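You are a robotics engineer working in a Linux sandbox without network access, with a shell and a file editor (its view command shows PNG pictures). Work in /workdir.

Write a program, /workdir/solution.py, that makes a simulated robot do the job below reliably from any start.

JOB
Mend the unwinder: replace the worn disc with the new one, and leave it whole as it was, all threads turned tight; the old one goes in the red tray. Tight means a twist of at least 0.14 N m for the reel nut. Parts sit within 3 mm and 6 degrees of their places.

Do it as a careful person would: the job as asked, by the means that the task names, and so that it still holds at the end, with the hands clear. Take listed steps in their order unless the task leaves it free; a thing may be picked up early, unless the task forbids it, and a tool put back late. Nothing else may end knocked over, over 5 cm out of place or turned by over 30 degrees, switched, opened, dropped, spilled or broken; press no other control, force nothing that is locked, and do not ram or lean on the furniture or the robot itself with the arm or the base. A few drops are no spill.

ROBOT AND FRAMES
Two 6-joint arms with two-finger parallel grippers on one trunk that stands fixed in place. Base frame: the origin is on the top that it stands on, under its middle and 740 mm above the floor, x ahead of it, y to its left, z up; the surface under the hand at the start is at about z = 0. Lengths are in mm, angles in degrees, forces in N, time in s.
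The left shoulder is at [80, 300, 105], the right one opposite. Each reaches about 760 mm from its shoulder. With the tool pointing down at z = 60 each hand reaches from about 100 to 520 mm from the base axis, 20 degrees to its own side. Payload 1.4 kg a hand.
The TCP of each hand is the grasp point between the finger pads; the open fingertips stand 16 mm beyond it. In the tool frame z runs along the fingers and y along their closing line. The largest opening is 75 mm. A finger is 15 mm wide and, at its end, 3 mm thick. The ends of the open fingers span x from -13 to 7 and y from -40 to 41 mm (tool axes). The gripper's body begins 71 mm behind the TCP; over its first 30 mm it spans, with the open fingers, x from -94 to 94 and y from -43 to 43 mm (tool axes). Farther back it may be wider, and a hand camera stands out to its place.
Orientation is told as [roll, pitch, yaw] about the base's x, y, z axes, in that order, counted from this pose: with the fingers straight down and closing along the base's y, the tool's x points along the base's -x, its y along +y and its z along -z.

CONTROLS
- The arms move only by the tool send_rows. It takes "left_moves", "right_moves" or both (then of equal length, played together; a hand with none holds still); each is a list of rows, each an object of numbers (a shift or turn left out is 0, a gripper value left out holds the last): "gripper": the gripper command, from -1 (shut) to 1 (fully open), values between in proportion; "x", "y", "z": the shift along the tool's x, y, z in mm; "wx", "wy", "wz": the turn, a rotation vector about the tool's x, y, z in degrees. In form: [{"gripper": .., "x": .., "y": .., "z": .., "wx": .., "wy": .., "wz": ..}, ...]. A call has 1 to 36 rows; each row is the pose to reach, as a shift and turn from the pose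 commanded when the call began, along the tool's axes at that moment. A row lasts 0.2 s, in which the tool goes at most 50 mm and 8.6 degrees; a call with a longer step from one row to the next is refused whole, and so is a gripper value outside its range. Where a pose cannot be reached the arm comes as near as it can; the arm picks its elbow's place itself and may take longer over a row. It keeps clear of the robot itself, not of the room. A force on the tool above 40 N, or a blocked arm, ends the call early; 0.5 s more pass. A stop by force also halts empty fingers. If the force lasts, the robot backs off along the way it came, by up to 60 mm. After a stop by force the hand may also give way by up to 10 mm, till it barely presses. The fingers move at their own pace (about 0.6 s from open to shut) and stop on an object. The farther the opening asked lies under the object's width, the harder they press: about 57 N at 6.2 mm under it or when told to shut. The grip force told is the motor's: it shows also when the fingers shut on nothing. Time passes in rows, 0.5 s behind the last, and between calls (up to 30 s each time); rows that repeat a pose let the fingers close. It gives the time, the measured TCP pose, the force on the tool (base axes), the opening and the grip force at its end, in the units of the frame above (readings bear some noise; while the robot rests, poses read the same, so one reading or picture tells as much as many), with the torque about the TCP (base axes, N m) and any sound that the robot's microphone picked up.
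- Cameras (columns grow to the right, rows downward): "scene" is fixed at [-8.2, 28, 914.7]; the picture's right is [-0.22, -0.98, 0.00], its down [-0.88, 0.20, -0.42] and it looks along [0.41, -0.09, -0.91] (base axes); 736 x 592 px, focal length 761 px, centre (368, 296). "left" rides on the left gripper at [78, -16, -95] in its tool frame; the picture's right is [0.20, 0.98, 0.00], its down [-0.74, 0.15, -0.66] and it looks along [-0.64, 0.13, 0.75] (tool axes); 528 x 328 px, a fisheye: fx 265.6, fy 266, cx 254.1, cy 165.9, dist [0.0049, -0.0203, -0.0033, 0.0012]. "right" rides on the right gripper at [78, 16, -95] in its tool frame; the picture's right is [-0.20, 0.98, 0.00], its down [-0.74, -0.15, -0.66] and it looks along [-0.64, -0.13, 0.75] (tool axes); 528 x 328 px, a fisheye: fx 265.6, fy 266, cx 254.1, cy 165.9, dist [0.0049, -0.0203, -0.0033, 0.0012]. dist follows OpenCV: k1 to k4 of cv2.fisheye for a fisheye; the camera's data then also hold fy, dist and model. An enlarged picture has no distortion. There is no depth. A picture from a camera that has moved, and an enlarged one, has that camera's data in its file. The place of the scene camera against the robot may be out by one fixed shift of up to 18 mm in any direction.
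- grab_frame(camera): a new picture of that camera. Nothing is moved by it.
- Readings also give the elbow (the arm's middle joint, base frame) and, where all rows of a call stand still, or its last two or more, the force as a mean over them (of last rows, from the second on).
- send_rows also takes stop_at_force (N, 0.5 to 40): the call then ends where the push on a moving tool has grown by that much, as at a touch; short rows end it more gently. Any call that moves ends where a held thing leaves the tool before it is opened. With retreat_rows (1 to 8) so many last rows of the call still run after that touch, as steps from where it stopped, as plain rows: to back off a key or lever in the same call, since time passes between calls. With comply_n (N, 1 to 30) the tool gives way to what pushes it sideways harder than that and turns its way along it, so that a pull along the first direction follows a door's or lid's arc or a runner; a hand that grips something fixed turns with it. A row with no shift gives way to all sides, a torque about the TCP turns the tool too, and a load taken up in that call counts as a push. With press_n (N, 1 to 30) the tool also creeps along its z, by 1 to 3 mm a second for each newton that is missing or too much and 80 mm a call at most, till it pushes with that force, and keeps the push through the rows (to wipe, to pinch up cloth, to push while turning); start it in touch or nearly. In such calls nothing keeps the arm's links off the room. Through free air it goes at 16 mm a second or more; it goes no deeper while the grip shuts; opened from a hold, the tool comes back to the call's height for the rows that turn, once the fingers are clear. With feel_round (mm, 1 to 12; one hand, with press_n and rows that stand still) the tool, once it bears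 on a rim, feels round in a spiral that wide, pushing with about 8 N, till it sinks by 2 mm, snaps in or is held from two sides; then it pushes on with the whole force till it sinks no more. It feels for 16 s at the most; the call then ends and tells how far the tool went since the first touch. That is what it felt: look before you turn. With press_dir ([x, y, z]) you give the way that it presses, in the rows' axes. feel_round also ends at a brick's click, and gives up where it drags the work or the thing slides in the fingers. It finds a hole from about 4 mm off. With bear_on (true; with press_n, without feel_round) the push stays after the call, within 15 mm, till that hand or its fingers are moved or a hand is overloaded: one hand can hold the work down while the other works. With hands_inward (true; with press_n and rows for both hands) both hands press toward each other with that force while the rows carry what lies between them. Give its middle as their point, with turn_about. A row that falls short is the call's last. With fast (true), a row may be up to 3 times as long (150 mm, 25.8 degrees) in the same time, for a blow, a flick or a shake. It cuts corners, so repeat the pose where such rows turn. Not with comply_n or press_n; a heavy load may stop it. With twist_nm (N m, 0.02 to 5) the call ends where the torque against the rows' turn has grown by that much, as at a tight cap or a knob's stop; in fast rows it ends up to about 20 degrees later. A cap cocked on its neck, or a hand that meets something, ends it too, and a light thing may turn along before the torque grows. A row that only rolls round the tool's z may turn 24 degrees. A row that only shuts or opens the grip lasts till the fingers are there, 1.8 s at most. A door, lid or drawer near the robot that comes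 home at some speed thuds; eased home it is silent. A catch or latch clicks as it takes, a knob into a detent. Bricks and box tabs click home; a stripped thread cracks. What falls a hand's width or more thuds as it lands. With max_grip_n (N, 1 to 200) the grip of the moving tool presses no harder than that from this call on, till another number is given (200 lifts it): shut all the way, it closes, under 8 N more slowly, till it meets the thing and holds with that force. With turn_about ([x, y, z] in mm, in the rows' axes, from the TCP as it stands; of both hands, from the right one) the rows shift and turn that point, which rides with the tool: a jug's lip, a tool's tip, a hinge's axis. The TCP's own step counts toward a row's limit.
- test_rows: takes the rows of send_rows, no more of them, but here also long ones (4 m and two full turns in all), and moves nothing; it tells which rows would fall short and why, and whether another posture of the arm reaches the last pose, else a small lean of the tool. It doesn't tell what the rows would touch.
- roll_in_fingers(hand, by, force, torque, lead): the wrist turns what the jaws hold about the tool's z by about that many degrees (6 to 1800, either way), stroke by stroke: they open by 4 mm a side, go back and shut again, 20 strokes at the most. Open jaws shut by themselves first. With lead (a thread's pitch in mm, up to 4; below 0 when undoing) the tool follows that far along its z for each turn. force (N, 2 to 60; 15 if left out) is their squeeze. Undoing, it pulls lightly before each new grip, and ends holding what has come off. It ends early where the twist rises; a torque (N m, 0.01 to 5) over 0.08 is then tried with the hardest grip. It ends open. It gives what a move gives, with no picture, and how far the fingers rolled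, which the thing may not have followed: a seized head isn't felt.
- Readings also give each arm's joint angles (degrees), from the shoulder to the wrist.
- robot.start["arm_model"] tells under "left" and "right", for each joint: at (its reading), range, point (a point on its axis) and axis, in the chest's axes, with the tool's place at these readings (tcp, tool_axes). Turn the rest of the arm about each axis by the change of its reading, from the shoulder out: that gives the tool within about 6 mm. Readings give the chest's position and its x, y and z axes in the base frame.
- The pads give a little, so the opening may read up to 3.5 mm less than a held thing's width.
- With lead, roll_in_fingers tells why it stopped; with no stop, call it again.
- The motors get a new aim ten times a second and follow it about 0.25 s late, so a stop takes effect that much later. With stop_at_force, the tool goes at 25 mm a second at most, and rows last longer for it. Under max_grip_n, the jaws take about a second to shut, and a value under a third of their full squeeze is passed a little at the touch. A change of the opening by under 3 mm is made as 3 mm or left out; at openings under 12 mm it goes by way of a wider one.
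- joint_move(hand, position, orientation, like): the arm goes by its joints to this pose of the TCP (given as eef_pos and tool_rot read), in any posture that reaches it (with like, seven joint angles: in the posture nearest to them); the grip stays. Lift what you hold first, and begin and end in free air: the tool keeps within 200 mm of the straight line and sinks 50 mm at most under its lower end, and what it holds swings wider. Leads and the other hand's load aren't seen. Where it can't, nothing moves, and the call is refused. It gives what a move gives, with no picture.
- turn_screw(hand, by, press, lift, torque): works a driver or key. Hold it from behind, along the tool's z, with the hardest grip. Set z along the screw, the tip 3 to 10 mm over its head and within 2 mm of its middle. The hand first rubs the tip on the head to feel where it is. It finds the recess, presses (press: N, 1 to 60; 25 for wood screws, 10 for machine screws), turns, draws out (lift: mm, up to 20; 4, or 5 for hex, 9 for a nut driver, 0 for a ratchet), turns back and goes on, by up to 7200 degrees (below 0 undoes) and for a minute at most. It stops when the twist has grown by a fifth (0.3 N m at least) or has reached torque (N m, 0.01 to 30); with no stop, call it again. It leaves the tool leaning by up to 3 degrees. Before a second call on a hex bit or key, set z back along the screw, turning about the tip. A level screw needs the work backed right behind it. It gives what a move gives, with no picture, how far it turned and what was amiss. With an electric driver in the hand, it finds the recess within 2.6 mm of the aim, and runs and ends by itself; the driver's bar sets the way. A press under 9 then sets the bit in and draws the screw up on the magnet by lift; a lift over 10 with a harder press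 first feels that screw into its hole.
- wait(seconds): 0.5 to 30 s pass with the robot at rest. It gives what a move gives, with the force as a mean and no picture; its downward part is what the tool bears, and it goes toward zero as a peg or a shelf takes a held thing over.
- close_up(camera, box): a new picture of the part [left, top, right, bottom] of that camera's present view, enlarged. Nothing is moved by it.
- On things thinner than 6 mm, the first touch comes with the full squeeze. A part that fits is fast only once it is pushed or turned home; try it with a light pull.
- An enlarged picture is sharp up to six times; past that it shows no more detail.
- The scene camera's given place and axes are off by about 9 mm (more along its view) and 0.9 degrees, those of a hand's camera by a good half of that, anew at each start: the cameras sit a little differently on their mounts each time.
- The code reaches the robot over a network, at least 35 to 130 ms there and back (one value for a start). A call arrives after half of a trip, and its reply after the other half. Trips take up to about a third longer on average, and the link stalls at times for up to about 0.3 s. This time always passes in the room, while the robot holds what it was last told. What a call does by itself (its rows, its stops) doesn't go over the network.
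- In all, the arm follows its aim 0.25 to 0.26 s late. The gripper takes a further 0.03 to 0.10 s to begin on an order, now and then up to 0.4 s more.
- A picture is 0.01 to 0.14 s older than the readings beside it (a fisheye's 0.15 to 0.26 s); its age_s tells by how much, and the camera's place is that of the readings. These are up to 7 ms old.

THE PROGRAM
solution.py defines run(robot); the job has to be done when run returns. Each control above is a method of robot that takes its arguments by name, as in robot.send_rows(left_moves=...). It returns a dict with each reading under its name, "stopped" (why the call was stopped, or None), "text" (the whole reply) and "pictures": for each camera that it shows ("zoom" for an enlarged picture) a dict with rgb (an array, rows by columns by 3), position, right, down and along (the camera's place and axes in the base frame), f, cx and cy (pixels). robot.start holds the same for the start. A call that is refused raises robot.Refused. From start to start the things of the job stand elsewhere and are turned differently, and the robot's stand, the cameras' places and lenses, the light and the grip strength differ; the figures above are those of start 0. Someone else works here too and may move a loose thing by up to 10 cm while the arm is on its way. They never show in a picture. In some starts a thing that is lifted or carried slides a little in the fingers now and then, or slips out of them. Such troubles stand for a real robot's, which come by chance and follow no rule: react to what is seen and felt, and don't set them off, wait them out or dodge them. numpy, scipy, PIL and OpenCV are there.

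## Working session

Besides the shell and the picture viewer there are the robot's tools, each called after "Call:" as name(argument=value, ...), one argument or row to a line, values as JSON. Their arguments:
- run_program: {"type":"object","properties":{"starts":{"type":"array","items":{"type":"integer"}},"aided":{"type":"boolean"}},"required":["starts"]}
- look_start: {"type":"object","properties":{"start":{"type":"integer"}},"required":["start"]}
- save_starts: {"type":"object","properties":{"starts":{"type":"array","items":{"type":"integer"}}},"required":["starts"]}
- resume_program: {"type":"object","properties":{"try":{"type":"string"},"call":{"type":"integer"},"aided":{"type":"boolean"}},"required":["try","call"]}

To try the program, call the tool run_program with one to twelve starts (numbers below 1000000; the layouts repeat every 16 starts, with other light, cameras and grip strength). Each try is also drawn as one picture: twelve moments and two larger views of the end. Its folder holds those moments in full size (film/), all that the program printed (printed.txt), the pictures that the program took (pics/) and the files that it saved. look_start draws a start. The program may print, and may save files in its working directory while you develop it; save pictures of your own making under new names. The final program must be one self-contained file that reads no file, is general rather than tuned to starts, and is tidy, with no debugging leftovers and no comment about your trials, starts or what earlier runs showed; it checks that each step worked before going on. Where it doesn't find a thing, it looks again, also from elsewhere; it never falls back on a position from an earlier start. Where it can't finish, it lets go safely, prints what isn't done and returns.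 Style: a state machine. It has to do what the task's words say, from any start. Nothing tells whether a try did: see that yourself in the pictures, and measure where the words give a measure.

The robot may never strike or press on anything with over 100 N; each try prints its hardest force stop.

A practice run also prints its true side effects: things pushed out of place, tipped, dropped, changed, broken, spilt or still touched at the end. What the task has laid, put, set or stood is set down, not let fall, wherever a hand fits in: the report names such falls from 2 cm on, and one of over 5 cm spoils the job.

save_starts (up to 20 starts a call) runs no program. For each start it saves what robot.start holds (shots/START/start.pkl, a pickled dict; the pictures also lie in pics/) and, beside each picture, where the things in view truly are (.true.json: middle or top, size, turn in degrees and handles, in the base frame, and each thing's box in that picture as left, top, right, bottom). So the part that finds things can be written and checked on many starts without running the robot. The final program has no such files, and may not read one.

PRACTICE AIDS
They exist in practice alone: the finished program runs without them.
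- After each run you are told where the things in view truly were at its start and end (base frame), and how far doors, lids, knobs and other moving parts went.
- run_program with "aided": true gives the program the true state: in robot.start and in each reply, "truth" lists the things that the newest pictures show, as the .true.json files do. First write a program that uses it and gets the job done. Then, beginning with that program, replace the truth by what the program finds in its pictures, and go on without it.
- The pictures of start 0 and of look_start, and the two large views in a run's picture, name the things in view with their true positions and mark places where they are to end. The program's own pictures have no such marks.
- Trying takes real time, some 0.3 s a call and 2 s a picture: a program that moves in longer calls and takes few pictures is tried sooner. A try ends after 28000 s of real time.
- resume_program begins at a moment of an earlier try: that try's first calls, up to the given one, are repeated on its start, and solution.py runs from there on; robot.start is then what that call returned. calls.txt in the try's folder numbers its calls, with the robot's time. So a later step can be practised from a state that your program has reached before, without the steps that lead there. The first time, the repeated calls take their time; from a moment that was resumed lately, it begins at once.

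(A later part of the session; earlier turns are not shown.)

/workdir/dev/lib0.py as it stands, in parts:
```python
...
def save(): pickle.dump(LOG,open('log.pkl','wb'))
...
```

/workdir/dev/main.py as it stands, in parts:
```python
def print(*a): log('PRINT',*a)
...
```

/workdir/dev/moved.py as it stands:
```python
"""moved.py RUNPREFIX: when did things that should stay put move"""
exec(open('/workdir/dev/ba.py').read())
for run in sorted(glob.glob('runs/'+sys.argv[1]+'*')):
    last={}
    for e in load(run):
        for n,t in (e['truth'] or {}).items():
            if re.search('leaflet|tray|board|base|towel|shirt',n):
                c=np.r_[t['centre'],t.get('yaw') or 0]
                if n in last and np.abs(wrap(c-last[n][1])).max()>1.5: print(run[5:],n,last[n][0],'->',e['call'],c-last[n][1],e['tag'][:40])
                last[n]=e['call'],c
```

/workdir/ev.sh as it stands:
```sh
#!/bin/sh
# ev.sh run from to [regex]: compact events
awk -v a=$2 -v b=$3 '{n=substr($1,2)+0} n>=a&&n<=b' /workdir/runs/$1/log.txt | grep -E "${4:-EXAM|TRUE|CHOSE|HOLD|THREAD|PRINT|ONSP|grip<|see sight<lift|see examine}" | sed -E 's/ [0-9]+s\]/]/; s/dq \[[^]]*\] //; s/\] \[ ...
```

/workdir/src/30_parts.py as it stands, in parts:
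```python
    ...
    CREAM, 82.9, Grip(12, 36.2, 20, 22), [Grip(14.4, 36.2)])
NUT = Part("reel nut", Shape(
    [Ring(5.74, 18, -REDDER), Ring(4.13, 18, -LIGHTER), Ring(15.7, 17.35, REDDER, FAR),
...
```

```bash
cd /workdir && cat src/40_arm.py; ./ev.sh 029_start77 440 560 | head -50; python3 dev/moved.py 029 | grep start77 | head
```

```text
# ---------------------------------------------------------------- the robot

JOINTS = [0, 1, 3, 4, 5, 6]  # the readings' third joint does not exist on this arm
WIDEST = 75.0
HIGH = 142.0  # what is carried this high passes over the unwinder
FRONT = 340.0  # this far ahead nothing stands higher than the unwinder
FINGER = np.array([[7, 0, 16], [7, 3, 16], [-6, 0, 16], [-6, 3, 16], [7, 8, -10], [-25, 8, -10],
                   [-25, 0, -10], [7, 0, -10], [8, 0, -70], [8, 32, -70], [-85, 0, -70],
                   [-85, 32, -70]], float)
FINGER_APEX = np.array([6.0, 1.2, 15.5])
GRIP_SPOT = np.array([3.0, 0.0, 16.0])  # between the fingertips' ends
TIPS = Pose(GRIP_SPOT, np.eye(3))
PADS = np.array([-1.0, 0.0, 11.0])
LEANS = (-33.0, 45.0)  # beyond these the gripper's body or the camera would meet the table


def lean_against(axis):
    """How far the hand leans against an axis that is given in the tool's frame."""
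    return float(np.degrees(np.arctan2(-axis[0], -axis[2])))


class Chain:
    """The arm's kinematics, as its motors see them."""

    def __init__(self, model, chest):
        self.home = np.array(model["at"])[JOINTS]
        self.range = np.array(model["range"])[JOINTS]
        self.points = chest.at(np.array(model["point"])[JOINTS])
        self.axes = unit(np.array(model["axis"])[JOINTS]) @ chest.R.T
        self.skews = np.array([np.cross(np.eye(3), axis) for axis in self.axes])
        axes = Rotation.from_matrix(np.array(model["tool_axes"]).T).as_matrix()
        self.tool = chest @ Pose(np.array(model["tcp"]), axes)

    def forward(self, q):
        """The tool's pose, and its Jacobian per radian."""
        p, R = np.zeros(3), np.eye(3)
        axes, points = [], []
        for axis, point, skew, a in zip(self.axes, self.points, self.skews,
                                        np.radians(q - self.home)):
            axes.append(R @ axis)
            points.append(R @ point + p)
            R = R @ (np.eye(3) + np.sin(a) * skew + (1 - np.cos(a)) * skew @ skew)
            p = points[-1] - R @ point
        tool = Pose(p, R) @ self.tool
        return tool, np.c_[np.cross(axes, tool.p - np.array(points)), axes].T

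    def pose(self, q):
        return self.forward(q)[0]

    def solve(self, goal, seed):
        q = np.array(seed, float)
        weight = np.repeat([1.0, 200.0], 3)
        for _ in range(50):
            tool, jacobian = self.forward(q)
            error = np.r_[goal.p - tool.p, np.radians(turn_vector(goal.R @ tool.R.T))] * weight
            if length(error) < 0.03:
                return q
            jacobian *= weight[:, None]
            step = np.degrees(np.linalg.solve(jacobian.T @ jacobian + 9 * np.eye(6),
                                              jacobian.T @ error))
            q += step * min(1.0, 20 / np.abs(step).max())
        raise Trouble("a pose is out of the arm's reach")

    def margin(self, q):
        return float(np.min(np.r_[q - self.range[:, 0], self.range[:, 1] - q]))


class Arm:
    """One arm with its hand camera. Poses are true ones, as far as the arm is calibrated."""

    SHAKE = np.array([1.0, 1.0, -1.0, 1.0, 1.0, 1.0])  # joint signs that hardly move the tool

    def __init__(self, robot, side, model, reply):
        self.robot, self.side = robot, side
        chest = Pose(np.array(reply["chest position"]), np.array(reply["chest axes"]).T)
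        self.chain = Chain(model, chest)
        self.foot = self.chain.points[0] * FLAT
        self.zeros = np.zeros(6)  # how far each joint truly stands from its reading
        self.sag = np.zeros(6)  # where each joint settles against its command
        self.stickiness = np.ones(6)
        self.mount_error = Pose(np.zeros(3), np.eye(3))
        self.lens = self.mount = None
        self.side_room = 130.0  # how far outward of its foot there is known to be no wall
        self.station = None  # where this arm has found the unwinder
        self.held = self.in_hand = None  # the part in its fingers, and its pose in the tool
        self.held_width = 0.0
        self.at_rest = False
        self.q = self.chain.home
        self.read(reply)
        self.command = self.q.copy()
        self.goal = self.pose

    # -- readings and kinematics

    def read(self, reply):
        turned = Rotation.from_euler("xyz", reply[self.side + "_tool_rot"], degrees=True)
        told = Pose(np.array(reply[self.side + "_eef_pos"]), turned.as_matrix() @ TOOL_DOWN)
        self.q = self.chain.solve(told, np.array(reply[self.side + "_joint angles"])[JOINTS])
        self.opening = reply[self.side + "_opening"]
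        self.squeeze = reply[self.side + "_finger_force"]
        self.moment = np.array(reply[self.side + "_moment"])

    @property
    def pose(self):
        return self.chain.pose(self.q + self.zeros)

    def joints(self, pose, seed=None):
        seed = self.command if seed is None else seed
        return self.chain.solve(pose, seed + self.zeros) - self.zeros

    def reaches(self, pose, margin=3.0):
        try:
            return self.chain.margin(self.joints(pose, self.chain.home)) >= margin
        except Trouble:
            return False

    def over(self, point, lean, yaw=0.0):
        """The pose with the fingertips' ends at that point, leaning away from the arm's foot."""
        R = turn(UP * (bearing(point - self.foot) + yaw)) @ turn([0, -lean, 0]) @ TOOL_DOWN
        return Pose(point - R @ GRIP_SPOT, R)

    def aloft(self, point, lean=20.0):
        """A pose at carrying height over that point, leaning more if it has to."""
        point = point * FLAT + UP * (HIGH + (self.held.grip.height if self.held else 0))
        for more in np.arange(0, 41, 5):
            if self.reaches(self.over(point, lean + more)):
                return self.over(point, lean + more)
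        raise Trouble(f"the {self.side} arm does not reach that far")

    def lookout(self, inward):
        """A pose near the arm's foot from which its camera overlooks the table."""
        return self.aloft(self.foot + 210 * heading(-inward * np.sign(self.foot[1])), 0.0)

    def way_down(self, pose):
        """The two poses by which the hand comes down to that one from carrying height."""
        way = (pose.at(GRIP_SPOT) - self.foot) * FLAT
        top = self.aloft(self.foot + unit(way) * max(length(way), 200))
        lift = top.at(GRIP_SPOT)[2] - pose.at(GRIP_SPOT)[2]
        while lift > 0 and not self.reaches(pose.moved(UP * lift)):
            lift -= 10
        return top, pose.moved(UP * max(lift, 0))

    def presenting(self, point, yaw):
        """The pose that sets the held part on that point, as upright as the hand can lean."""
        R = self.over(point, np.clip(lean_against(self.in_hand.axis), *LEANS), yaw).R
        if angle_between(R @ self.in_hand.axis, UP) < 6:
            R = swing(R @ self.in_hand.axis, UP) @ R
        return Pose(point - self.held.foot(Pose(np.zeros(3), R) @ self.in_hand), R)

    def yaw_of(self, pose):
        return wrap(bearing(pose.R[:, 1]) - 90 - bearing(pose.at(GRIP_SPOT) - self.foot))

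    @property
    def load(self):
        """The held part, as something that hides other things."""
        return [(self.held.shape, self.pose @ self.in_hand)] if self.held else []

    def dead_band(self, pose):
        """How far each joint's command may stray before friction lets the joint follow."""
        shoulder = max(0.6, 0.0032 * length((pose.p - self.foot) * FLAT) - 0.1)
        return np.array([0.5, shoulder, 0.85, 0.75, 0.85, 0.7]) * self.stickiness

    # -- motion

    def rows(self, path):
        origin = self.chain.pose(self.command).inverse()
        steps = [origin @ self.chain.pose(q) for q in path]
        return [dict(zip(("x", "y", "z", "wx", "wy", "wz"),
                         np.r_[step.p, turn_vector(step.R)].tolist())) for step in steps]

    def play(self, path, opening=None, **options):
        """Send one row for each set of joint angles."""
        for begin in range(0, len(path), 36):
            chunk = path[begin:begin + 36]
            rows = self.rows(chunk)
            if opening is not None:
                rows[0]["gripper"] = float(np.clip(2 * opening / WIDEST - 1, -1, 1))
            reply = self.robot.send_rows(**{self.side + "_moves": rows}, **options)
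            self.read(reply)
            self.command = chunk[-1]
            self.at_rest = False
            if reply["stopped"]:
                self.command, self.goal = self.q, self.pose
                raise Trouble(f"the {self.side} arm was stopped: {reply['stopped']}")

    def resync(self, q):
        """Command these joint angles outright, so that later rows start from a known pose."""
        pose = self.chain.pose(q)
        angles = Rotation.from_matrix(pose.R @ TOOL_DOWN).as_euler("xyz", degrees=True)
        self.read(self.robot.joint_move(hand=self.side, position=pose.p.tolist(),
                                        orientation=angles.tolist(),
                                        like=np.insert(q, 2, 0.0).tolist()))
        self.command = q.copy()
        self.goal = self.chain.pose(q + self.zeros)

    def line(self, goals, stride, twist):
        """Joint angles that take the fingertips through the goals, in arcs round the foot
        that are flattened where they would bulge toward the back of the table."""
        path, q, start = [], self.command, self.goal @ TIPS
        low, high = self.chain.range.T
        for end in (goal @ TIPS for goal in goals):
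            sweep = wrap(bearing(end.p - self.foot) - bearing(start.p - self.foot))
            unswept = end.turned(turn(-UP * sweep), self.foot)
            n = int(np.ceil(max(length(end.p - start.p) / stride,
                                length(turn_vector(end.R @ start.R.T)) / twist, 1)))
            for share in np.arange(1, n + 1) / n:
                tips = start.toward(unswept, share).turned(turn(UP * sweep * share), self.foot)
                tips.p[0] = min(tips.p[0], max(start.toward(end, share).p[0], FRONT))
                q = self.joints(tips @ TIPS.inverse(), q)
                if self.chain.margin(q) < -4:
                    raise Trouble(f"the {self.side} arm cannot go that way")
                path.append(np.clip(q - self.sag, low + 1.5, high - 1.5))
            start = end
        return path

    def can_go(self, *goals):
        """Whether the way through the goals is in reach and clear of the robot itself."""
        if not all(self.reaches(goal) for goal in goals):
            return False
        try:
            path = self.line(goals, 50, 20)[-36:]
        except Trouble:
            return False
        reply = self.robot.test_rows(**{self.side + "_moves": self.rows(path)})
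        return "fall short" not in reply["text"]

    def travel(self, *goals, opening=None, stride=30.0, twist=7.5, **options):
        """Go through the goals; the tool may come to rest some mm off."""
        path = self.line(goals, stride, twist)
        self.goal = goals[-1]
        self.play(path, opening, fast=True, **options)

    def ease(self, *goals, opening=None, stride=4.0, twist=3.0, tail=6):
        """Go through the goals precisely: a tremor just wider than the joints' dead band
        keeps them from sticking, and dies away at the end."""
        path = self.line(goals, stride, twist)
        path += path[-1:] * (len(path) % 2)
        self.goal = goals[-1]
        extra = [0.25] * len(path) + list(np.repeat(np.linspace(0.25, -0.25, tail), 2))
        path += path[-1:] * (2 * tail)
        band = self.dead_band(self.goal)
        shaken = [q + self.SHAKE * (band + e) * (-1) ** (i // 2)
                  for i, (q, e) in enumerate(zip(path, extra))]
        self.play(shaken + path[-1:], opening, fast=True)

    def settle(self, *goals, within=0.8, **options):
        """Ease to a pose in free air, and learn how the arm sags there."""
        self.ease(*goals, **options)
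        for _ in range(3):
            miss = self.pose.p - self.goal.p
            self.sag = np.clip(self.sag + 0.6 * (self.q - self.command - self.sag), -1.5, 1.5)
            if length(miss * [1, 1, 0.6]) <= within:
                return
            self.ease(self.goal)

    def rise(self):
        self.travel(*self.way_down(self.goal)[::-1], stride=20)

    def grip(self, opening):
        self.play([self.command], opening, max_grip_n=200)

    def clamp(self, width):
        """Squeeze a part that wide, yet so that the spindle is not caught if it slips out."""
        self.grip(min(width - 9, 13))

    def hold(self, part, in_hand):
        self.held, self.in_hand, self.held_width = part, in_hand, self.opening

    def let_go(self, opening):
        """Stop pushing, then open the fingers."""
        self.goal = self.pose
        self.travel(self.goal)
        self.grip(opening)
        self.held = None

    def feel_friction(self):
        """Measure the joints' dead bands by moving to and fro in free air."""
        middle, lags = self.command, []
        for sign, n in ((1, 5), (-1, 10), (1, 10)):
            self.play(list(np.linspace(self.command, middle + sign * 2.2 * self.SHAKE, n + 1)[1:]))
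            lags.append(self.q - self.command)
        felt = (lags[1] - lags[2]) / 2 * self.SHAKE / self.dead_band(self.goal)
        self.stickiness = np.clip(self.stickiness * (0.25 + 0.75 * felt), 0.6, 1.8)

    # -- the hand camera

    def rest(self):
        """Pictures lag behind the readings, so the arm has to stand still for them."""
        while not self.at_rest:
            before = self.q
            self.read(self.robot.wait(seconds=0.5))
            self.at_rest = np.abs(self.q - before).max() < 0.2

    def learn_mount(self):
        self.rest()
        self.lens = View(self.robot.grab_frame(camera=self.side)["pictures"][self.side])
        self.mount = self.chain.pose(self.q).inverse() @ self.lens.camera

    def frame(self):
        self.rest()
        return self.develop(self.robot.grab_frame(camera=self.side)["pictures"][self.side])

    def look(self, point, radius):
        """An enlarged picture of what lies within radius of that point."""
        self.rest()
        self.lens.camera = self.pose @ self.mount_error @ self.mount
        distance = length(point - self.lens.camera.p)
        half = np.clip(self.lens.f[0] * np.arctan2(radius, distance), 40, self.lens.size.min() / 2)
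        centre = np.clip(self.lens.project(point), half, self.lens.size - half)
        box = np.r_[centre - half, centre + half].round().astype(int).tolist()
        return self.develop(self.robot.close_up(camera=self.side, box=box)["pictures"]["zoom"])

    def develop(self, picture):
        """A view with the camera's true pose and with the fingers masked."""
        view = View(picture, self.lens.table)
        self.q = self.chain.solve(view.camera @ self.mount.inverse(), self.q)
        view.tool = self.pose
        view.camera = view.tool @ self.mount_error @ self.mount
        for sign in (-1, 1):
            corners = view.project(view.tool.at((FINGER + [0, self.opening / 2, 0]) * [1, sign, 1]))
            for piece in (corners[:8], corners[4:]):
                hull = cv2.convexHull(np.clip(piece, -9999, 9999).astype(np.int32))
                cv2.fillConvexPoly(view.fingers, hull, 1)
        rim = 2 * int(1.0 * view.scale(view.tool.p)) + 3
        view.fingers = cv2.dilate(view.fingers, np.ones((rim, rim), np.uint8))
        return view

    def fingertip_rays(self):
        """Each fingertip's place in the tool's frame, with the ray on which it is seen."""
        view = self.look(self.pose.at(GRIP_SPOT), 60)
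        shade = view.smooth.max(2)
        grid = np.dstack(np.meshgrid(*map(np.arange, view.size)))
        rays = []
        for sign in (-1, 1):
            apex = (FINGER_APEX + [0, self.opening / 2, 0]) * [1, sign, 1]
            pixel, root = view.project(view.tool.at([apex, apex + [-3, 3 * sign, -27]]))
            ahead = unit(pixel - root)
            aside, scale = ahead[::-1] * [1, -1], view.scale(view.tool.at(apex))
            along, across = (grid - pixel) @ ahead / scale, (grid - pixel) @ aside / scale
            window = (np.abs(across) < 17) & (along < 12) & (along > -25)
            dark = np.percentile(shade[window & (along < -15)], 12)
            light = np.percentile(shade[window & (along > -5)], 60)
            mask = (window & (shade < dark + 0.45 * (light - dark))).astype(np.uint8)
            mask = cv2.morphologyEx(mask, cv2.MORPH_OPEN, round_brush(2))
            count, labels, stats, _ = cv2.connectedComponentsWithStats(mask)
            if count > 1:
                finger = labels == 1 + stats[1:, cv2.CC_STAT_AREA].argmax()
                end = np.sort(along[finger])[-4:].mean()
                side = np.average(across, weights=finger * np.clip(along - end + 1.2, 0, 0.5))
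                ray = view.ray(pixel + scale * (ahead * end + aside * side))
                rays.append((apex, ray @ view.tool.R))
        return rays

    def calibrate_camera(self):
        """Find where the camera sits on the hand from where it sees the fingertips."""
        line_of_sight = unit(GRIP_SPOT - self.mount.p)

        def equations(apex, ray):
            """How the ray's miss depends on the camera's shift and roll, and that miss."""
            across, way = np.eye(3) - np.outer(ray, ray), apex - self.mount.p
            return across @ np.c_[np.eye(3), np.radians(np.cross(line_of_sight, way)), way]

        def meeting(some):
            rows = np.concatenate([equations(*entry) for entry in some])
            return np.linalg.lstsq(rows[:, :4], rows[:, 4], rcond=None)[0]

        def through(error):
            plausible = length(error[:3]) < 30 and abs(error[3]) < 2.5
            return [entry for entry in rays
                    if plausible and length(equations(*entry) @ np.r_[error, -1]) < 0.3]

        def support(some):
            sides = np.unique([round(apex[1] / 2) for apex, _ in some])
            return min(sum(sides < 0), sum(sides > 0)), len(some)

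        rays = []
        for inward in (35, 5, 60, -10, 20, 48):
            self.travel(self.lookout(inward).moved(UP * 15))
            for opening in (40, 52, 64, WIDEST):
                self.grip(opening)
                rays += self.fingertip_rays()
            agreeing = max((through(meeting([a, b])) for a in rays for b in rays
                            if a[0][1] < 0 < b[0][1]), key=support, default=[])
            if support(agreeing) >= (3, 7):
                *shift, roll = meeting(agreeing)
                self.mount_error = upright(shift).turned(turn(line_of_sight * roll),
                                                         self.mount.p + shift)
                return
        raise Trouble(f"the {self.side} hand's camera does not see the fingertips")

    def calibrate_joints(self, records, guess):
        """Fit the joints' zeros to sightings (joint angles, pose in the tool's frame) of the
        unwinder, which stands level near the guess. Gives what is left of the camera's error."""
        mark = UP * 110

        def stand(x):
            return Pose(guess.p * FLAT + [x[6], x[7], 0], turn(UP * x[8]) @ guess.R)

        def skew(x):
            return Pose(x[12:15], np.eye(3)).turned(turn(x[9:12]), GRIP_SPOT)

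        def misses(x):
            out = [x / np.repeat([2.0, 20.0, 3.0, 0.4, 0.3], [6, 2, 1, 3, 3])]
            for q, relative in records:
                seen = self.chain.pose(q + x[:6]) @ skew(x) @ relative
                out.append((seen.at(mark) - stand(x).at(mark)) / 0.5)
                out.append(turn_vector(seen.R @ stand(x).R.T) / [0.12, 0.12, 0.5])
            return np.concatenate(out)

        x = least_squares(misses, np.zeros(15), loss="soft_l1", f_scale=3).x
        self.zeros = x[:6]
        self.goal = self.chain.pose(self.command + self.sag + self.zeros)
        self.station = stand(x)
        return skew(x)


class SceneCamera:
    def __init__(self, robot):
        self.robot = robot
        self.lens = None

    def frame(self):
        self.lens = View(self.robot.grab_frame(camera="scene")["pictures"]["scene"])
        middle = [230, 0, 0] + square_grid(150, 10) @ np.diag([1, 3, 0])[:2]
        self.lens.table = np.median(self.lens.colours_at(middle), axis=0)
        return self.lens

    def look(self, point, radius):
        half = max(self.lens.scale(point) * radius, 45)
        centre = np.clip(self.lens.project(point), half, self.lens.size - half)
        box = np.r_[centre - half, centre + half].round().astype(int).tolist()
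        picture = self.robot.close_up(camera="scene", box=box)["pictures"]["zoom"]
        return View(picture, self.lens.table)
[443] CHOSE set_down r yaw 0 lean 40 w 52 cost 0 at [312.6 -302.2 4.4]
[446] PRINT INJECTED worn disc [308. -304. 162.] travel<set_down<discard
[446] PRINT Trouble: dropped.
[449] r grip<let_go w 66.2 0.0
[456] see examine q=0.97 n=192
[456] EXAM r worn disc [312.4 -303.9] -> (([306.4, -333.3, 8.8]), 0, 73)
[456] TRUE worn disc [269, -303, 144] tilt 39 [123, 166]
[459] see examine q=0.97 n=192
[459] EXAM r worn disc [306.4 -333.3] -> (([305.9, -332.8, 8.5]), 0, 80)
[459] TRUE worn disc [269, -303, 144] tilt 39 [123, 166]
[460] CHOSE best_grasp r yaw 85 lean 40 w 54 cost 9 at [305.9 -332.8 5. ]
[463] see examine q=0.97 n=192
[463] EXAM r worn disc [305.9 -332.8] -> (([305.9, -332.9, 8.5]), 0, 87)
[463] TRUE worn disc [269, -303, 144] tilt 39 [123, 166]
[465] CHOSE best_grasp r yaw 85 lean 40 w 54 cost 9 at [305.9 -332.9 5. ]
[469] see sight q=0.25 n=147
[469] PRINT Trouble: the worn disc is not to be seen from close by.
[471] r grip<let_go w 75.0 0.1
[475] CHOSE best_grasp r yaw 0 lean 40 w 54 cost 0 at [305.9 -332.9 5. ]
[479] see examine q=0.98 n=192
[479] EXAM r worn disc [305.9 -332.9] -> (([306.3, -332.8, 8.5]), 1, 91)
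[479] TRUE worn disc [269, -303, 144] tilt 39 [123, 166]
[481] CHOSE best_grasp r yaw 0 lean 40 w 54 cost 0 at [306.3 -332.9 5. ]
[485] see sight q=0.70 n=147
[489] r grip<clamp w 55.3 56.1
[491] HOLD True worn disc [-5.7 -1.3 -1.9] lean 51.9 roll 0.4
[535] PRINT Trouble: the red tray is not to be seen.
029_start77 red tray 485 -> 491 [2. 6. 0. 4.] check_hold<lift<pick_up
029_start77 red tray 491 -> 497 [-40.  27. 127.   7.] sight<visit_tray<discard
029_start77 red tray 497 -> 500 [ 15. -24.   1.  -6.] sight<visit_tray<discard
029_start77 red tray 504 -> 507 [-38. 106.   0.  28.] search<find_tray<visit_tray
029_start77 unwinder base 514 -> 517 [-15.  11.  14.   0.] search<find_tray<visit_tray
029_start77 red tray 514 -> 517 [-55.  65.  -1.  28.] search<find_tray<visit_tray
029_start77 unwinder base 524 -> 528 [ 16. -11. -14.   0.] search<find_tray<visit_tray
029_start77 red tray 524 -> 528 [  80. -182.    6.  -59.] search<find_tray<visit_tray
029_start77 red tray 535 -> 542 [12.  9. -6.  4.] sight<visit_tray<discard
029_start77 red tray 542 -> 545 [ 10. -27.   2.  -6.] sight<visit_tray<discard
```

```bash
cd /workdir; ./ev.sh 029_start85 331 570 'EXAM|PRINT' | awk '{print}' | sed -E 's/reel nut //; s/ -> None//' | tr '\n' ' ' | cut -c1-2200; echo; tail -5 runs/029_start85/log.txt | cut -c1-400; cat src/30_parts.py
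```

```text
[331] PRINT INJECTED [344. -281. 164.] travel<set_down<park [331] PRINT Trouble: dropped. [341] EXAM r [341.6 -281.8] [345] EXAM r [330. -330.] [348] EXAM r [330. -220.] [352] EXAM r [440. -330.] [355] EXAM r [440. -220.] [359] EXAM r [220. -330.] [362] EXAM r [220. -220.] [365] EXAM r [330. -440.] [369] EXAM r [330. -110.] [372] EXAM r [440. -440.] [376] EXAM r [440. -110.] [380] EXAM r [220. -440.] [384] EXAM r [220. -110.] [388] EXAM r [550. -330.] [392] EXAM r [550. -220.] [395] EXAM r [110. -330.] [398] EXAM r [110. -220.] [401] EXAM r [550. -440.] [404] EXAM r [330. -550.] [408] EXAM r [550. -110.] [412] EXAM r [110. -440.] [416] EXAM r [330. 0.] [420] EXAM r [440. -550.] [424] EXAM r [110. -110.] [427] EXAM r [220. -550.] [431] EXAM r [440. 0.] [434] EXAM r [220. 0.] [438] EXAM r [550. -550.] [441] EXAM r [0. -330.] [444] EXAM r [0. -220.] [448] EXAM r [550. 0.] [451] EXAM r [110. -550.] [454] EXAM r [110. 0.] [457] EXAM r [0. -440.] [461] EXAM r [330. -660.] [465] EXAM r [0. -110.] [469] EXAM r [440. -660.] [474] EXAM l [330. 110.] [479] EXAM r [220. -660.] [484] EXAM l [440. 110.] [487] EXAM l [220. 110.] [492] EXAM r [550. -660.] [495] EXAM r [0. -550.] [499] EXAM r [0. 0.] [503] EXAM r [110. -660.] [508] EXAM l [550. 110.] [511] EXAM l [110. 110.] [514] EXAM l [330. 220.] [518] EXAM r [0. -660.] [522] EXAM l [440. 220.] [525] EXAM l [220. 220.] [528] EXAM l [0. 110.] [531] EXAM l [550. 220.] [534] EXAM l [110. 220.] [537] EXAM l [0. 220.] [540] EXAM l [330. 330.] [543] EXAM l [440. 330.] [547] EXAM l [220. 330.] [550] EXAM l [550. 330.] [553] EXAM l [110. 330.] [556] EXAM l [0. 330.] [559] EXAM l [330. 440.] [563] EXAM l [440. 440.] [564] PRINT Trouble: the left arm was stopped: stopped in row 6 (left hand): the arm was blocked; the commanded pose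 is now the measured one 

[2434 4646s]   TEXT joint_move ['stops so far: 9'] None
[2435 4647s]   TEXT send_rows ['stops so far: 9'] None
[2435 4647s]   l travel<use<give_up p [268.7 337.4 156.6] miss [-1.1  0.3 -1.4] [-0.4 -0.9 -0.2] dq [-0.4 -0.9  1.1 -0.9 -0.6 -0.6] F [-2.1  0.5 -1.5] Mz -0.01 w 75.1 0.1
[2435 4647s] PRINT Not done: park the reel nut; park the centring bush; park the reel; park the reel hub; discard the worn disc; fit the new disc; fit the reel hub; fit the reel; fit the centring bush; fit the reel nut; tighten the reel nut; inspect.
[2435 4647s] END real 5289


# ---------------------------------------------------------------- the things

class Grip(NamedTuple):
    """Where the fingers can take a part. Lean is the angle between the hand and the part's axis."""
    height: float
    width: float
    lean: float = 0.0
    give: float = 180.0  # how far the lean may differ
    aside: float = 0.0


@dataclass(eq=False)
class Part:
    """A part that goes on the spindle. Heights count from its underside."""
    name: str
    shape: Shape
    tint: Tint
    seat: float  # its height over the table in the whole unwinder
    grip: Grip  # the one for the spindle: with no lean the hand could not lift it off
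    other_grips: list  # for when it has fallen over

    @property
    def radius(self):
        return max(radius for radius, _, _ in self.shape.drums)

    @property
    def height(self):
        return max(high for _, _, high in self.shape.drums)

    def middle(self, place):
        return place.at(UP * self.shape.middle)

    def foot(self, place):
        """The point under the part's middle, level with its lowest edge."""
        cos = place.axis[2]
        lowest = min(z * cos - radius * np.sqrt(max(1 - cos ** 2, 0))
                     for radius, *ends in self.shape.drums for z in ends)
        return self.middle(place) * FLAT + UP * (place.p[2] + lowest)

    def shows_in(self, view, place):
        """Whether the view has the part's colour at that place."""
        return any(self.tint.fills(view, place, grip.width / 2, grip.height)
                   for grip in self.other_grips)

    def postures(self, point):
        """All ways, some 25 degrees apart, in which the part may lie on that point."""
        places = []
        for tilt in np.arange(0, 181, 22.5):
            count = max(1, round(15 * np.sin(np.radians(tilt))))
            places += [Pose(point, turn(tilt * heading(360 * i / count))) for i in range(count)]
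        return [place.moved(point - self.foot(place)) for place in places]


def oblong(a, b, z, cue, half):
    corners = [(a, b, z), (-a, b, z), (-a, -b, z), (a, -b, z)]
    return [Line(corners[i - 1], corners[i], cue, half) for i in range(4)]


DISC_UNDERSIDE = [Ring(27.9, 0, ANY, UNDER), Ring(5.5, 0, ANY, UNDER)]
DISC = Shape([Ring(27.9, 9, ANY), Ring(27.9, 0, ANY, NEAR), Ring(5.5, 9, ANY),
              Flank(27.9, 0, 9, ANY), *DISC_UNDERSIDE], [(27.9, 0, 9)], 5, 33)
CORK = Tint((0.08, 0.5), (-1.0, -0.12))
DARK = Tint((-0.3, 0.3), (-0.2, 0.3), (-9.0, -0.35))
CREAM = Tint((-0.35, 0.05), (0.0, 0.35))
BLUE = Tint((-2.0, -0.1), (0.35, 2.0))
RED = Tint((0.3, 3.0), (-0.8, 0.5))
# The discs are held with more lean, so that the spindle's tip passes in front of the palm.
WORN_DISC = Part("worn disc", DISC, DARK, 30.0, Grip(1.5, 54, 40, 6), [Grip(4.5, 54)])
NEW_DISC = Part("new disc", DISC, CORK, 30.0, Grip(2.8, 54, 40, 6), [Grip(4.5, 54)])
HUB = Part("reel hub", Shape(
    [Ring(27.9, 9, ANY), Ring(27.9, 0, ANY, NEAR), Ring(10.45, 31, ANY), Ring(5.5, 31, -LIGHTER),
     Flank(12, 11, 27, ANY), *DISC_UNDERSIDE],
    [(27.9, 0, 9), (12, 9, 27), (10.45, 27, 31)], 15, 36),
    CREAM, 39.0, Grip(14, 22.7, 20, 22), [Grip(4.5, 54)])
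REEL = Part("reel", Shape(
    [Ring(52, 30.8, BLUER, FAR), Ring(49.2, 30.8, -BLUER), Ring(22.5, 30.8, BLUER),
     Ring(51.9, 0, BLUER, NEAR), Ring(12.8, 44.3, -LIGHTER), Ring(52.1, 0, ANY, UNDER),
     Ring(12.6, 0, -LIGHTER, UNDER)],
    [(51.8, 0, 2), (52, 28.8, 30.8), (44, 2, 28.8), (21, 30.8, 44.3)], 25, 60),
    BLUE, 47.7, Grip(34.5, 41, 20, 22),
    [Grip(41, 41, 0, 50), Grip(1, 41, 180, 50, 31), Grip(1, 41, 180, 50, -31)])
BUSH = Part("centring bush", Shape(
    [Ring(18.95, 19.4, ANY), Ring(5.5, 19.4, ANY), Ring(18.95, 9.4, ANY, NEAR),
     Flank(18.95, 10, 19, ANY), Ring(10.2, 0, ANY, UNDER), Ring(5.5, 0, -LIGHTER, UNDER),
     Ring(11.9, 9.4, ANY, UNDER), Ring(18.95, 9.4, ANY, UNDER)],
    [(10.2, 0, 9.4), (11.8, 3, 9.4), (18.95, 9.4, 19.4)], 14, 25),
    CREAM, 82.9, Grip(12, 36.2, 20, 22), [Grip(14.4, 36.2)])
NUT = Part("reel nut", Shape(
    [Ring(5.74, 18, -REDDER), Ring(4.13, 18, -LIGHTER), Ring(15.7, 17.35, REDDER, FAR),
     Ring(16, 5.5, REDDER, NEAR), Flank(16, 5.5, 17, REDDER), Ring(10.7, 0, ANY, UNDER),
     Ring(10.8, 4.2, ANY, UNDER), Ring(5.74, 0, -REDDER, UNDER), Ring(4.13, 0, -LIGHTER, UNDER)],
    [(10.7, 0, 5.5), (14.6, 5.5, 18)], 12, 22),
    RED, 103.0, Grip(5, 30, 20, 22), [Grip(11.5, 30)])
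WORN_STACK = [WORN_DISC, HUB, REEL, BUSH, NUT]
MENDED_STACK = [NEW_DISC, HUB, REEL, BUSH, NUT]
LEDGES = {REEL: 30.8, BUSH: 19.4}  # heights on these parts at which another may come to lie

SPINDLE_TIP = 118.5
THREAD_START = 110.6  # where the nut rests before it is turned
PITCH = 1.25
SPINDLE = Shape(
    [Flank(4.96, 34, 99, ANY), Flank(3.88, 104, 116, ANY), Ring(2.95, SPINDLE_TIP, ANY)],
    [(4.96, 30, 101), (3.88, 101, 116.5)], 112)
BARE_UNWINDER = Shape(
    oblong(75, 65, 16, BLUER, FAR)
    + [Ring(18.7, 29.7, ANY), Ring(21.6, 16, -LIGHTER, NEAR), *SPINDLE.edges],
    [(18.7, 16, 29.7), *SPINDLE.drums], 70, 85, 180)
TRAY = Shape(oblong(65, 65, 29, REDDER, FAR) + oblong(59, 59, 2, REDDER, NEAR), [], 15, 90, 90)
TRAY_FLOOR = 4.0
BOARD_TOP = 16.0


def unwinder(stack):
    """The shape of the unwinder with parts at these heights on its spindle."""
    edges = [edge.raised(z) for part, z in stack.items() for edge in part.shape.edges]
    drums = [(radius, low + z, high + z)
             for part, z in stack.items() for radius, low, high in part.shape.drums]
    return BARE_UNWINDER._replace(edges=BARE_UNWINDER.edges + edges,
                                  drums=BARE_UNWINDER.drums + drums)
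```

```bash
cd /workdir && awk '{n=substr($1,2)+0} n>=556&&n<=568' runs/029_start85/log.txt | grep -v TEXT | cut -c1-200; grep -n -i "side_room\|SIDE" runs/029_start85/log.txt | head -3; ls runs/029_start85 | head -30; cat dev/debug.py | head -90
```

```text
[556 890s] EXAM l reel nut [  0. 330.] -> None
[557 891s]   l travel<overlook<examine p [289.5 420.  157.8] miss [-3.2 -0.7 -0.2] [0.1 0.3 0.3] dq [-0.1 -0.5  0.7  0.1  0.2  0.2] F [-2.7 -0.5 -2. ] Mz 0.03 w 75.1 0.0
[559 892s] EXAM l reel nut [330. 440.] -> None
[560 893s]   l travel<overlook<examine p [351.3 423.8 159.8] miss [-5.5 -1.3  1.6] [0.1 0.4 0.2] dq [-0.1 -0.9  0.9  0.4  0.2  0.1] F [-3.5 -1.5 -2.4] Mz 0.0 w 75.1 0.0
[563 896s] EXAM l reel nut [440. 440.] -> None
[564 898s] PRINT Trouble: the left arm was stopped: stopped in row 6 (left hand): the arm was blocked; the commanded pose is now the measured one.
[564 898s] STATE recover  real 1244
[566 899s]   l travel<let_go<recover p [251. 419. 158.] miss [ 0.3 -0.1 -0.1] [-0. -0.  0.] dq [ 0.1  0.  -0.  -0.   0.   0.1] F [-1.9 -2.2 -1.8] Mz 0.02 w 75.1 0.1
[567 900s]   l grip<let_go<recover p [251.1 419.  158. ] miss [ 0.4 -0.1 -0.1] [-0. -0.  0.] dq [ 0.1  0.1 -0.  -0.   0.   0.1] F [-2.3 -1.3 -1.7] Mz 0.04 w 75.1 0.1
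[568 902s]   l ease<recover<run p [257.8 420.1 157.3] miss [ 6.6  1.1 -0.7] [-0.1 -0.8 -0.5] dq [ 0.3  0.8 -0.7 -0.7 -0.5 -0.2] F [ 0.  -1.7 -0.6] Mz 0.0 w 75.1 0.0
783:[795 1330s]   TEXT send_rows ['the left forearm leant on something, up to 17 N', 'stops so far: 2', 'stopped in row 6 (left hand): the arm was blocked (forearm on something outside); the commanded pose is now the measured one'] stopped in row 6 (left hand): the arm was blocked (forearm on something outside); the commanded pose is now the measured one
784:[795 1330s] PRINT Trouble: the left arm was stopped: stopped in row 6 (left hand): the arm was blocked (forearm on something outside); the commanded pose is now the measured one.
2184:[1737 3079s]   TEXT send_rows ['the left forearm leant on something, up to 19 N', 'stops so far: 6', 'stopped in row 6 (left hand): the arm was blocked (forearm on something outside); the commanded pose is now the measured one'] stopped in row 6 (left hand): the arm was blocked (forearm on something outside); the commanded pose is now the measured one
bare132.png
bare144.png
bare312.png
calls.txt
film
film.png
log.pkl
log.txt
pics
printed.txt
solution.py
state_0.pkl
state_1029.pkl
state_1036.pkl
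state_123.pkl
state_1262.pkl
state_1268.pkl
state_148.pkl
state_1499.pkl
state_1505.pkl
state_1737.pkl
state_1743.pkl
state_1965.pkl
state_1971.pkl
state_2196.pkl
state_2202.pkl
state_2428.pkl
state_2435.pkl
state_286.pkl
state_292.pkl
# ---- development hooks
import builtins, pickle, time, sys, traceback
np.set_printoptions(precision=1,suppress=True,linewidth=190)
_f=open('log.txt','w');_pk=open('log.pkl','wb');_n=[0,0.,None]
def log(*a): builtins.print(f'[{_n[0]} {_n[1]:.0f}s]',*a,file=_f,flush=True)
def keep(**k): pickle.dump(dict(call=_n[0],**k),_pk);_pk.flush()
def packview(v):
    d={k:x for k,x in v.__dict__.items() if k not in('smooth','rgb','fingers','slope_maps','camera','tool')}
    d['png']=cv2.imencode('.png',v.rgb)[1];d['fpng']=cv2.imencode('.png',v.fingers)[1];d['camera']=tuple(v.camera);d['tool']=None if v.tool is None else tuple(v.tool)
    return d
_known=('head pan','time_s','left_','right_','chest','left joints','right joints')
class Spy:
    def __init__(s,r): s._r=r;s.start=r.start;s.Refused=r.Refused
    def __getattr__(s,n):
        f=getattr(s._r,n)
        def g(**k):
            try: r=f(**k)
            except s.Refused as e: log('REFUSED',n,e);raise
            _n[0]+=1;_n[1]=r.get('time_s',_n[1]);s.last=r
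            if _n[0]>globals().get('MAX_CALLS',2500): log('Error TOO LONG');raise SystemExit
            if r.get('truth') and r.get('pictures'): _n[2]={t['name']:t for t in r['truth'] if 'centre' in t}
            if n not in('close_up','grab_frame','test_rows'):
                x=[l for l in r['text'].split('\n') if not l.startswith(_known)]
                if x or r['stopped']: log('  TEXT',n,x,r['stopped'])
            return r
        return g
def _wrap(cls,name,after):
    f=getattr(cls,name)
    def g(s,*a,**k):
        r=f(s,*a,**k);after(s,r,*a,**k);return r
    setattr(cls,name,g)
def _who(): return '<'.join([f.name for f in traceback.extract_stack()[::-1] if f.name not in('g','_who','<lambda>','_played','_looked','locate','<listcomp>','_note','_dropping','comb','locate_held','_framed')][:3])
def _played(s,r,*a,**k): log(' ',s.side[0],_who(),'p',s.pose.p,'miss',s.pose.p-s.goal.p,turn_vector(s.pose.R@s.goal.R.T),'dq',s.q-s.command,'F',np.array(s.robot.last[s.side+'_wrist_force']),'Mz',s.moment[2],'w',s.opening,s.squeeze)
def _looked(s,v,*a,**k): keep(kind='view',side=s.side,tag=_who(),view=packview(v),q=s.q,w=s.opening,truth=_n[2])
_wrap(Arm,'play',_played);_wrap(Arm,'look',_looked)
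_locate=locate
def locate(view,shape,guess,play,tilt,others=(),any_turn=False):
    s=_locate(view,shape,guess,play,tilt,others,any_turn);m=UP*shape.middle
    o=Outline(view,shape,s.pose,others);ok=np.zeros(0,bool)
    if len(o.points): e,w=o.search(1.5);ok=(w>0)&(np.abs(e)<1.2)
    log('  see',_who(),f'q={s.quality:.2f} n={len(ok)}','at',s.pose.p,'off',s.pose.at(m)-guess.at(m),turn_vector(s.pose.R@guess.R.T))
    keep(kind='fit',pose=tuple(s.pose),guess=tuple(guess),q=s.quality,uv=o.pixels,ok=ok,middle=shape.middle,play=play,tilt=tilt);return s
def scene_zoom(robot,p,radius=100,tag='scene'):
    if not hasattr(scene_zoom,'v'): scene_zoom.v=View(robot.grab_frame(camera='scene')['pictures']['scene'])
    V=scene_zoom.v;u=V.project(p);h=V.scale(p)*radius
    v=View(robot.close_up(camera='scene',box=np.clip(np.r_[u-h,u+h],0,np.r_[V.size,V.size]).astype(int).tolist())['pictures']['zoom']);keep(kind='view',side='scene',tag=tag,view=packview(v),truth=_n[2]);return v
def tell(*names):
    for n,t in (_n[2] or {}).items():
        if any(k in n for k in names): log('  TRUE',n,t['centre'],t.get('size'),'yaw',t.get('yaw'),'tilt',t.get('tilt'),t.get('foot_top_z'))
import io,base64
class _P(pickle.Pickler):
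    def persistent_id(s,o):
        if isinstance(o,Spy): return 'ROBOT'
        if isinstance(o,type) and o.__name__=='Refused': return 'REFUSED'
        if isinstance(o,type) and o.__module__==Pose.__module__: return o.__name__
        if type(o).__name__=='Part':
            for k,v in globals().items():
                if v is o and k.isupper(): return k
    def reducer_override(s,o):
        if isinstance(o,View): return object.__new__,(View,),{k:v for k,v in o.__dict__.items() if k not in('smooth','rgb','fingers','slope_maps')}
        return NotImplemented
def checkpoint(obj):
    with open(f'state_{_n[0]}.pkl','wb') as f: _P(f).dump(obj)
def restore(robot):
    class U(pickle.Unpickler):
        def persistent_load(s,k): return robot if k=='ROBOT' else robot.Refused if k=='REFUSED' else globals()[k]
    _n[0]=STATE_CALL;return U(io.BytesIO(base64.b64decode(STATE))).load()
```

```bash
cd /workdir && cat dev/pic.py dev/main.py; ls runs/029_start85/film | head -40 | tr '\n' ' '
```

```text
"""pic.py size cols run:calls ...  (call 'last' = last view; suffix r = raw)"""
exec(open('/workdir/dev/ba.py').read())
it=[]
for a in sys.argv[3:]:
    r,cs=a.split(':');L=load(r)
    for c in cs.split(','):
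        raw=c.endswith('r');c=c.rstrip('r');e=L[int(c)] if c[0]=='-' else [e for e in L if e['call']==int(c)][0]
        v=unpack(e);im=br(v.rgb)
        if not raw:
            for f in e['fits']: dots(im,f['uv'],f['ok'])
        it.append((f"{r[-8:]} {e['call']} {e['tag'][:30]}",im))
sheet(it,int(sys.argv[2]),int(sys.argv[1]))
def print(*a): log('PRINT',*a)
def _framed(s,v,*a,**k): keep(kind='view',side=getattr(s,'side','scene'),tag=_who(),view=packview(v),truth=_n[2])
_wrap(Arm,'frame',_framed);_wrap(SceneCamera,'frame',_framed);_wrap(SceneCamera,'look',_framed)
_wrap(Arm,'calibrate_joints',lambda s,r,*a:log('  cal',s.zeros,s.station.p,r.p,turn_vector(r.R)))
_wrap(Arm,'calibrate_camera',lambda s,r:log('  cam',r,s.mount_error.p))
_wrap(Arm,'feel_friction',lambda s,r:log('  stick',s.stickiness*10))
_wrap(Bench,'search',lambda s,r,n,*a:(log('FOUND',n,r.p,round(bearing(r.R[:,0]))),tell(n+' base' if n=='unwinder' else n)))
_tn=lambda p:'string reel' if p is REEL else p.name
_wrap(Bench,'examine',lambda s,r,A,p,pt:(log('EXAM',A.side[0],p.name,pt[:2],'->',r and (p.middle(r),round(angle_between(r.axis,UP)),round(bearing(r.axis)))),r and tell(_tn(p))))
_wrap(Bench,'look_on_spindle',lambda s,r,A,p:log('ONSP',p.name,r))
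_wrap(Room,'choose',lambda s,r,A,p,*a:r and log('  CHOSE',_who()[:24],A.side[0],'yaw',round(A.yaw_of(r.pose)),'lean',round(lean_against(UP@r.pose.R)),'w',round(r.width),'cost',round(r.cost),'at',r.pose.at(GRIP_SPOT)))
_wrap(Room,'survey',lambda s,r,A:cv2.imwrite(f'bare{_n[0]}.png',np.clip(s.bare[A]*255,0,255).astype(np.uint8).T[::-1,::-1]))
_wrap(Bench,'check_hold',lambda s,r,A:log('  HOLD',r,A.held.name,A.in_hand.local(GRIP_SPOT),'lean',round(lean_against(A.in_hand.axis),1),'roll',round(57.3*A.in_hand.axis[1],1)))
_wrap(NutTurner,'measure',lambda s,r:log('NUT',round(s.height,2),s.lean,s.sweep))
_wrap(NutTurner,'draw_off',lambda s,r:log('FREE',r,round(s.bench.stack.get(NUT,0),2)))
_wrap(NutTurner,'twist_at',lambda s,r,y,a:log('TW',y,r,round(s.friction,3)))
_wrap(Hands,'thread',lambda s,r,*a:log('THREAD',r))
def _note(view,shape,s,guess,others=()):
    o=Outline(view,shape,s.pose,others);ok=np.zeros(0,bool);m=UP*shape.middle
    if len(o.points): e,w=o.search(1.5);ok=(w>0)&(np.abs(e)<1.2)
    log('  see',_who(),f'q={s.quality:.2f} n={len(ok)}','at',s.pose.p,'off',s.pose.at(m)-guess.at(m),turn_vector(s.pose.R@guess.R.T))
    keep(kind='fit',pose=tuple(s.pose),guess=tuple(guess),q=s.quality,uv=o.pixels,ok=ok,middle=shape.middle)
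_comb=comb;_held=locate_held
def comb(view,shape,tint,postures,reach,others=()):
    g=globals();noisy=g['locate'];g['locate']=_locate
    try: S=_comb(view,shape,tint,postures,reach,others)
    finally: g['locate']=noisy
    if S: _note(view,shape,S[0],postures[0],others)
    return S
def locate_held(view,shape,guess,pivot): s=_held(view,shape,guess,pivot);_note(view,shape,s,guess);return s
_wrap(Bench,'sight_spindle',lambda s,r,A:keep(kind='fit',pose=tuple(A.station),uv=[],ok=[],q=1,middle=0))
import functools
def _state(name):
    f=getattr(Job,name)
    @functools.wraps(f)
    def g(s,*a):
        checkpoint(s);log('STATE',name,getattr(a[0],'name','') if a else '',f'real {time.time()-_t0:.0f}')
        try: return f(s,*a)
        except Trouble: raise
        except Exception: log('Error',traceback.format_exc(limit=-3));raise
    setattr(Job,name,g)
_t0=time.time()
for _k in 'calibrate_cameras calibrate_arms survey unscrew park discard fit tighten inspect recover give_up'.split(): _state(_k)
def run(robot):
    robot=Spy(robot);job=restore(robot) if 'STATE' in globals() else Job(robot)
    if 'STOP_AFTER' in globals(): job.states=job.states[:STOP_AFTER]
    try:
        if 'RECOVER' in globals(): job.recover()
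        job.run()
    except SystemExit: pass
    checkpoint(job);log('END',f'real {time.time()-_t0:.0f}')
00_0s.png 01_103s.png 02_193s.png 03_498s.png 04_762s.png 05_1176s.png 06_1621s.png 07_2342s.png 08_2734s.png 09_3362s.png 10_3942s.png 11_4647s.png 
```

```bash
cd /workdir && python3 -c "
from PIL import Image
a=Image.open('runs/029_start85/film/11_4647s.png');print(a.size)
a.thumbnail((900,900));a.save('pics/a.png')"; awk '{n=substr($1,2)+0} (n>=791&&n<=798)||(n>=1025&&n<=1032)||(n>=2192&&n<=2201)' runs/029_start85/log.txt | grep -E "travel|leant" | cut -c1-110; sed -n 564p runs/029_start85/calls.txt | cut -c1-600
```

```text
(640, 400)
[792 1326s]   l travel<overlook<examine p [351.3 424.5 159. ] miss [-5.5 -0.5  0.8] [0.  0.5 0.5] dq [-0.2 -0.
[795 1330s]   TEXT send_rows ['the left forearm leant on something, up to 17 N', 'stops so far: 2', 'stopped i
[797 1331s]   l travel<let_go<recover p [247.6 419.2 157.6] miss [ 0.1 -0.  -0. ] [-0. -0.  0.] dq [ 0.  0. -0
[1026 1763s]   l travel<overlook<examine p [352.2 425.7 158.7] miss [-4.6  0.7  0.5] [-0.1  0.7  0.4] dq [-0.3
[1029 1766s]   TEXT send_rows ['the left forearm leant on something, up to 17 N', 'stops so far: 3', 'stopped 
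[1032 1770s]   l travel<let_go<recover p [248.9 418.5 155. ] miss [ 2.6 -0.1 -1.8] [-0.  -0.  -0.3] dq [ 0.4  
[2193 4094s]   l travel<overlook<examine p [350.9 425.4 159.1] miss [-5.9  0.4  0.9] [0.  0.5 0.5] dq [-0.4 -0
[2196 4098s]   TEXT send_rows ['the left forearm leant on something, up to 18 N', 'stops so far: 8', 'stopped 
[2198 4099s]   l travel<let_go<recover p [236.5 418.  157.2] miss [ 0.1 -0.   0. ] [ 0.1 -0.1 -0. ] dq [ 0.  -
[2200 4102s]   TEXT send_rows ['the left forearm leant on something, up to 10 N', 'stops so far: 8'] None
[2201 4103s]   l travel<rise<recover p [235.2 413.3 159.5] miss [ 2.9 -1.4  1.5] [-1.2 -0.1 -1.1] dq [-0.2  1.
564 897.5 s send_rows
```

View /workdir/pics/a.png

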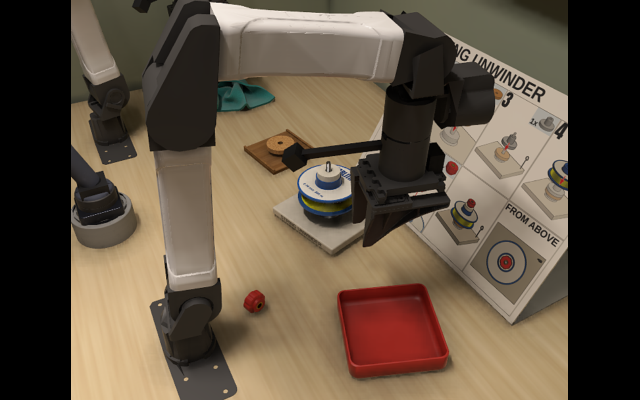

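```bash
cd /workdir && cat dev/ba.py | head -40; python3 - <<'E'
import pickletools,re,glob
for r in sorted(glob.glob('runs/02[89]_start*')):
    fs=sorted(glob.glob(r+'/state_*.pkl'),key=lambda f:int(re.findall(r'state_(\d+)',f)[0]))
    import pickle,io,runpy
    g=globals().setdefault('G',None) or runpy.run_path('solution.py') if False else None
E
python3 dev/pic.py 500 2 029_start85:559r,563r; ls runs/029_start85/pics | head -5; ls shots | tr '\n' ' '
```

```text
exec(open('/workdir/dev/off.py').read().split("if __name__")[0])
def bundle(obs,D,free,iters=6,tilt=20):
    """obs: list of [view,pose,build]; refines D[free] with the poses marginalised"""
    for it in range(iters):
        A=np.eye(len(free))*.05;b=np.zeros(len(free));qs=[]
        for o in obs:
            V,_,bl=o[:3];m=bl(D);tl=o[3] if len(o)>3 else tilt;s=refine(V,m,o[1],20,tl,spreads=(3,2,1.5));P=o[1]=s.pose
            O=Outline(V,m,P);e,w0=O.search(3.5 if it<2 else 1.5);w=w0/(1+(e/(3. if it<2 else .8))**2)**2
            g=O.pull();J=np.c_[g,np.radians(np.cross(O.points-P.p,g))];eye=P.local(V.camera.p);Xl=P.local(O.points);Jd=[]
            for k in free:
                ps=[x.samples(eye)[0] for x in bl({**D,k:D[k]+.001}).edges];X2=np.concatenate(ps);I2=np.repeat(np.arange(len(ps)),[len(p) for p in ps])
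                j=(np.linalg.norm(Xl[:,None]-X2[None],axis=2)+1e3*(O.edge[:,None]!=I2[None])).argmin(1)
                Jd.append(np.clip(np.sum(((X2[j]-Xl)@P.R.T)*g,1)/.001,-50,50))
            Jd=np.array(Jd).T;Hi=np.linalg.inv(J.T@(J*w[:,None])+np.eye(6)*1e-3);B=Jd.T@(J*w[:,None])
            A+=Jd.T@(Jd*w[:,None])-B@Hi@B.T;b+=Jd.T@(w*e)-B@Hi@J.T@(w*e);qs.append(s.quality)
        x=np.linalg.solve(A,b)
        for k,v in zip(free,x): D[k]+=v
    sd=np.sqrt(np.diag(np.linalg.inv(A)))*.3
    print({k:f'{D[k]:.2f}~{s:.2f}' for k,s in zip(free,sd)},'q',np.round(qs,2))
def br(a): return (255*(a/a.max())**.7).astype(np.uint8)
def views(*runs): return {e['call']:e for r in runs for e in load(r)}
000_left.json
000_left.png
000_right.json
000_right.png
000_scene.json
0 1 10 11 12 13 14 15 2 3 4 5 6 7 8 9 
```

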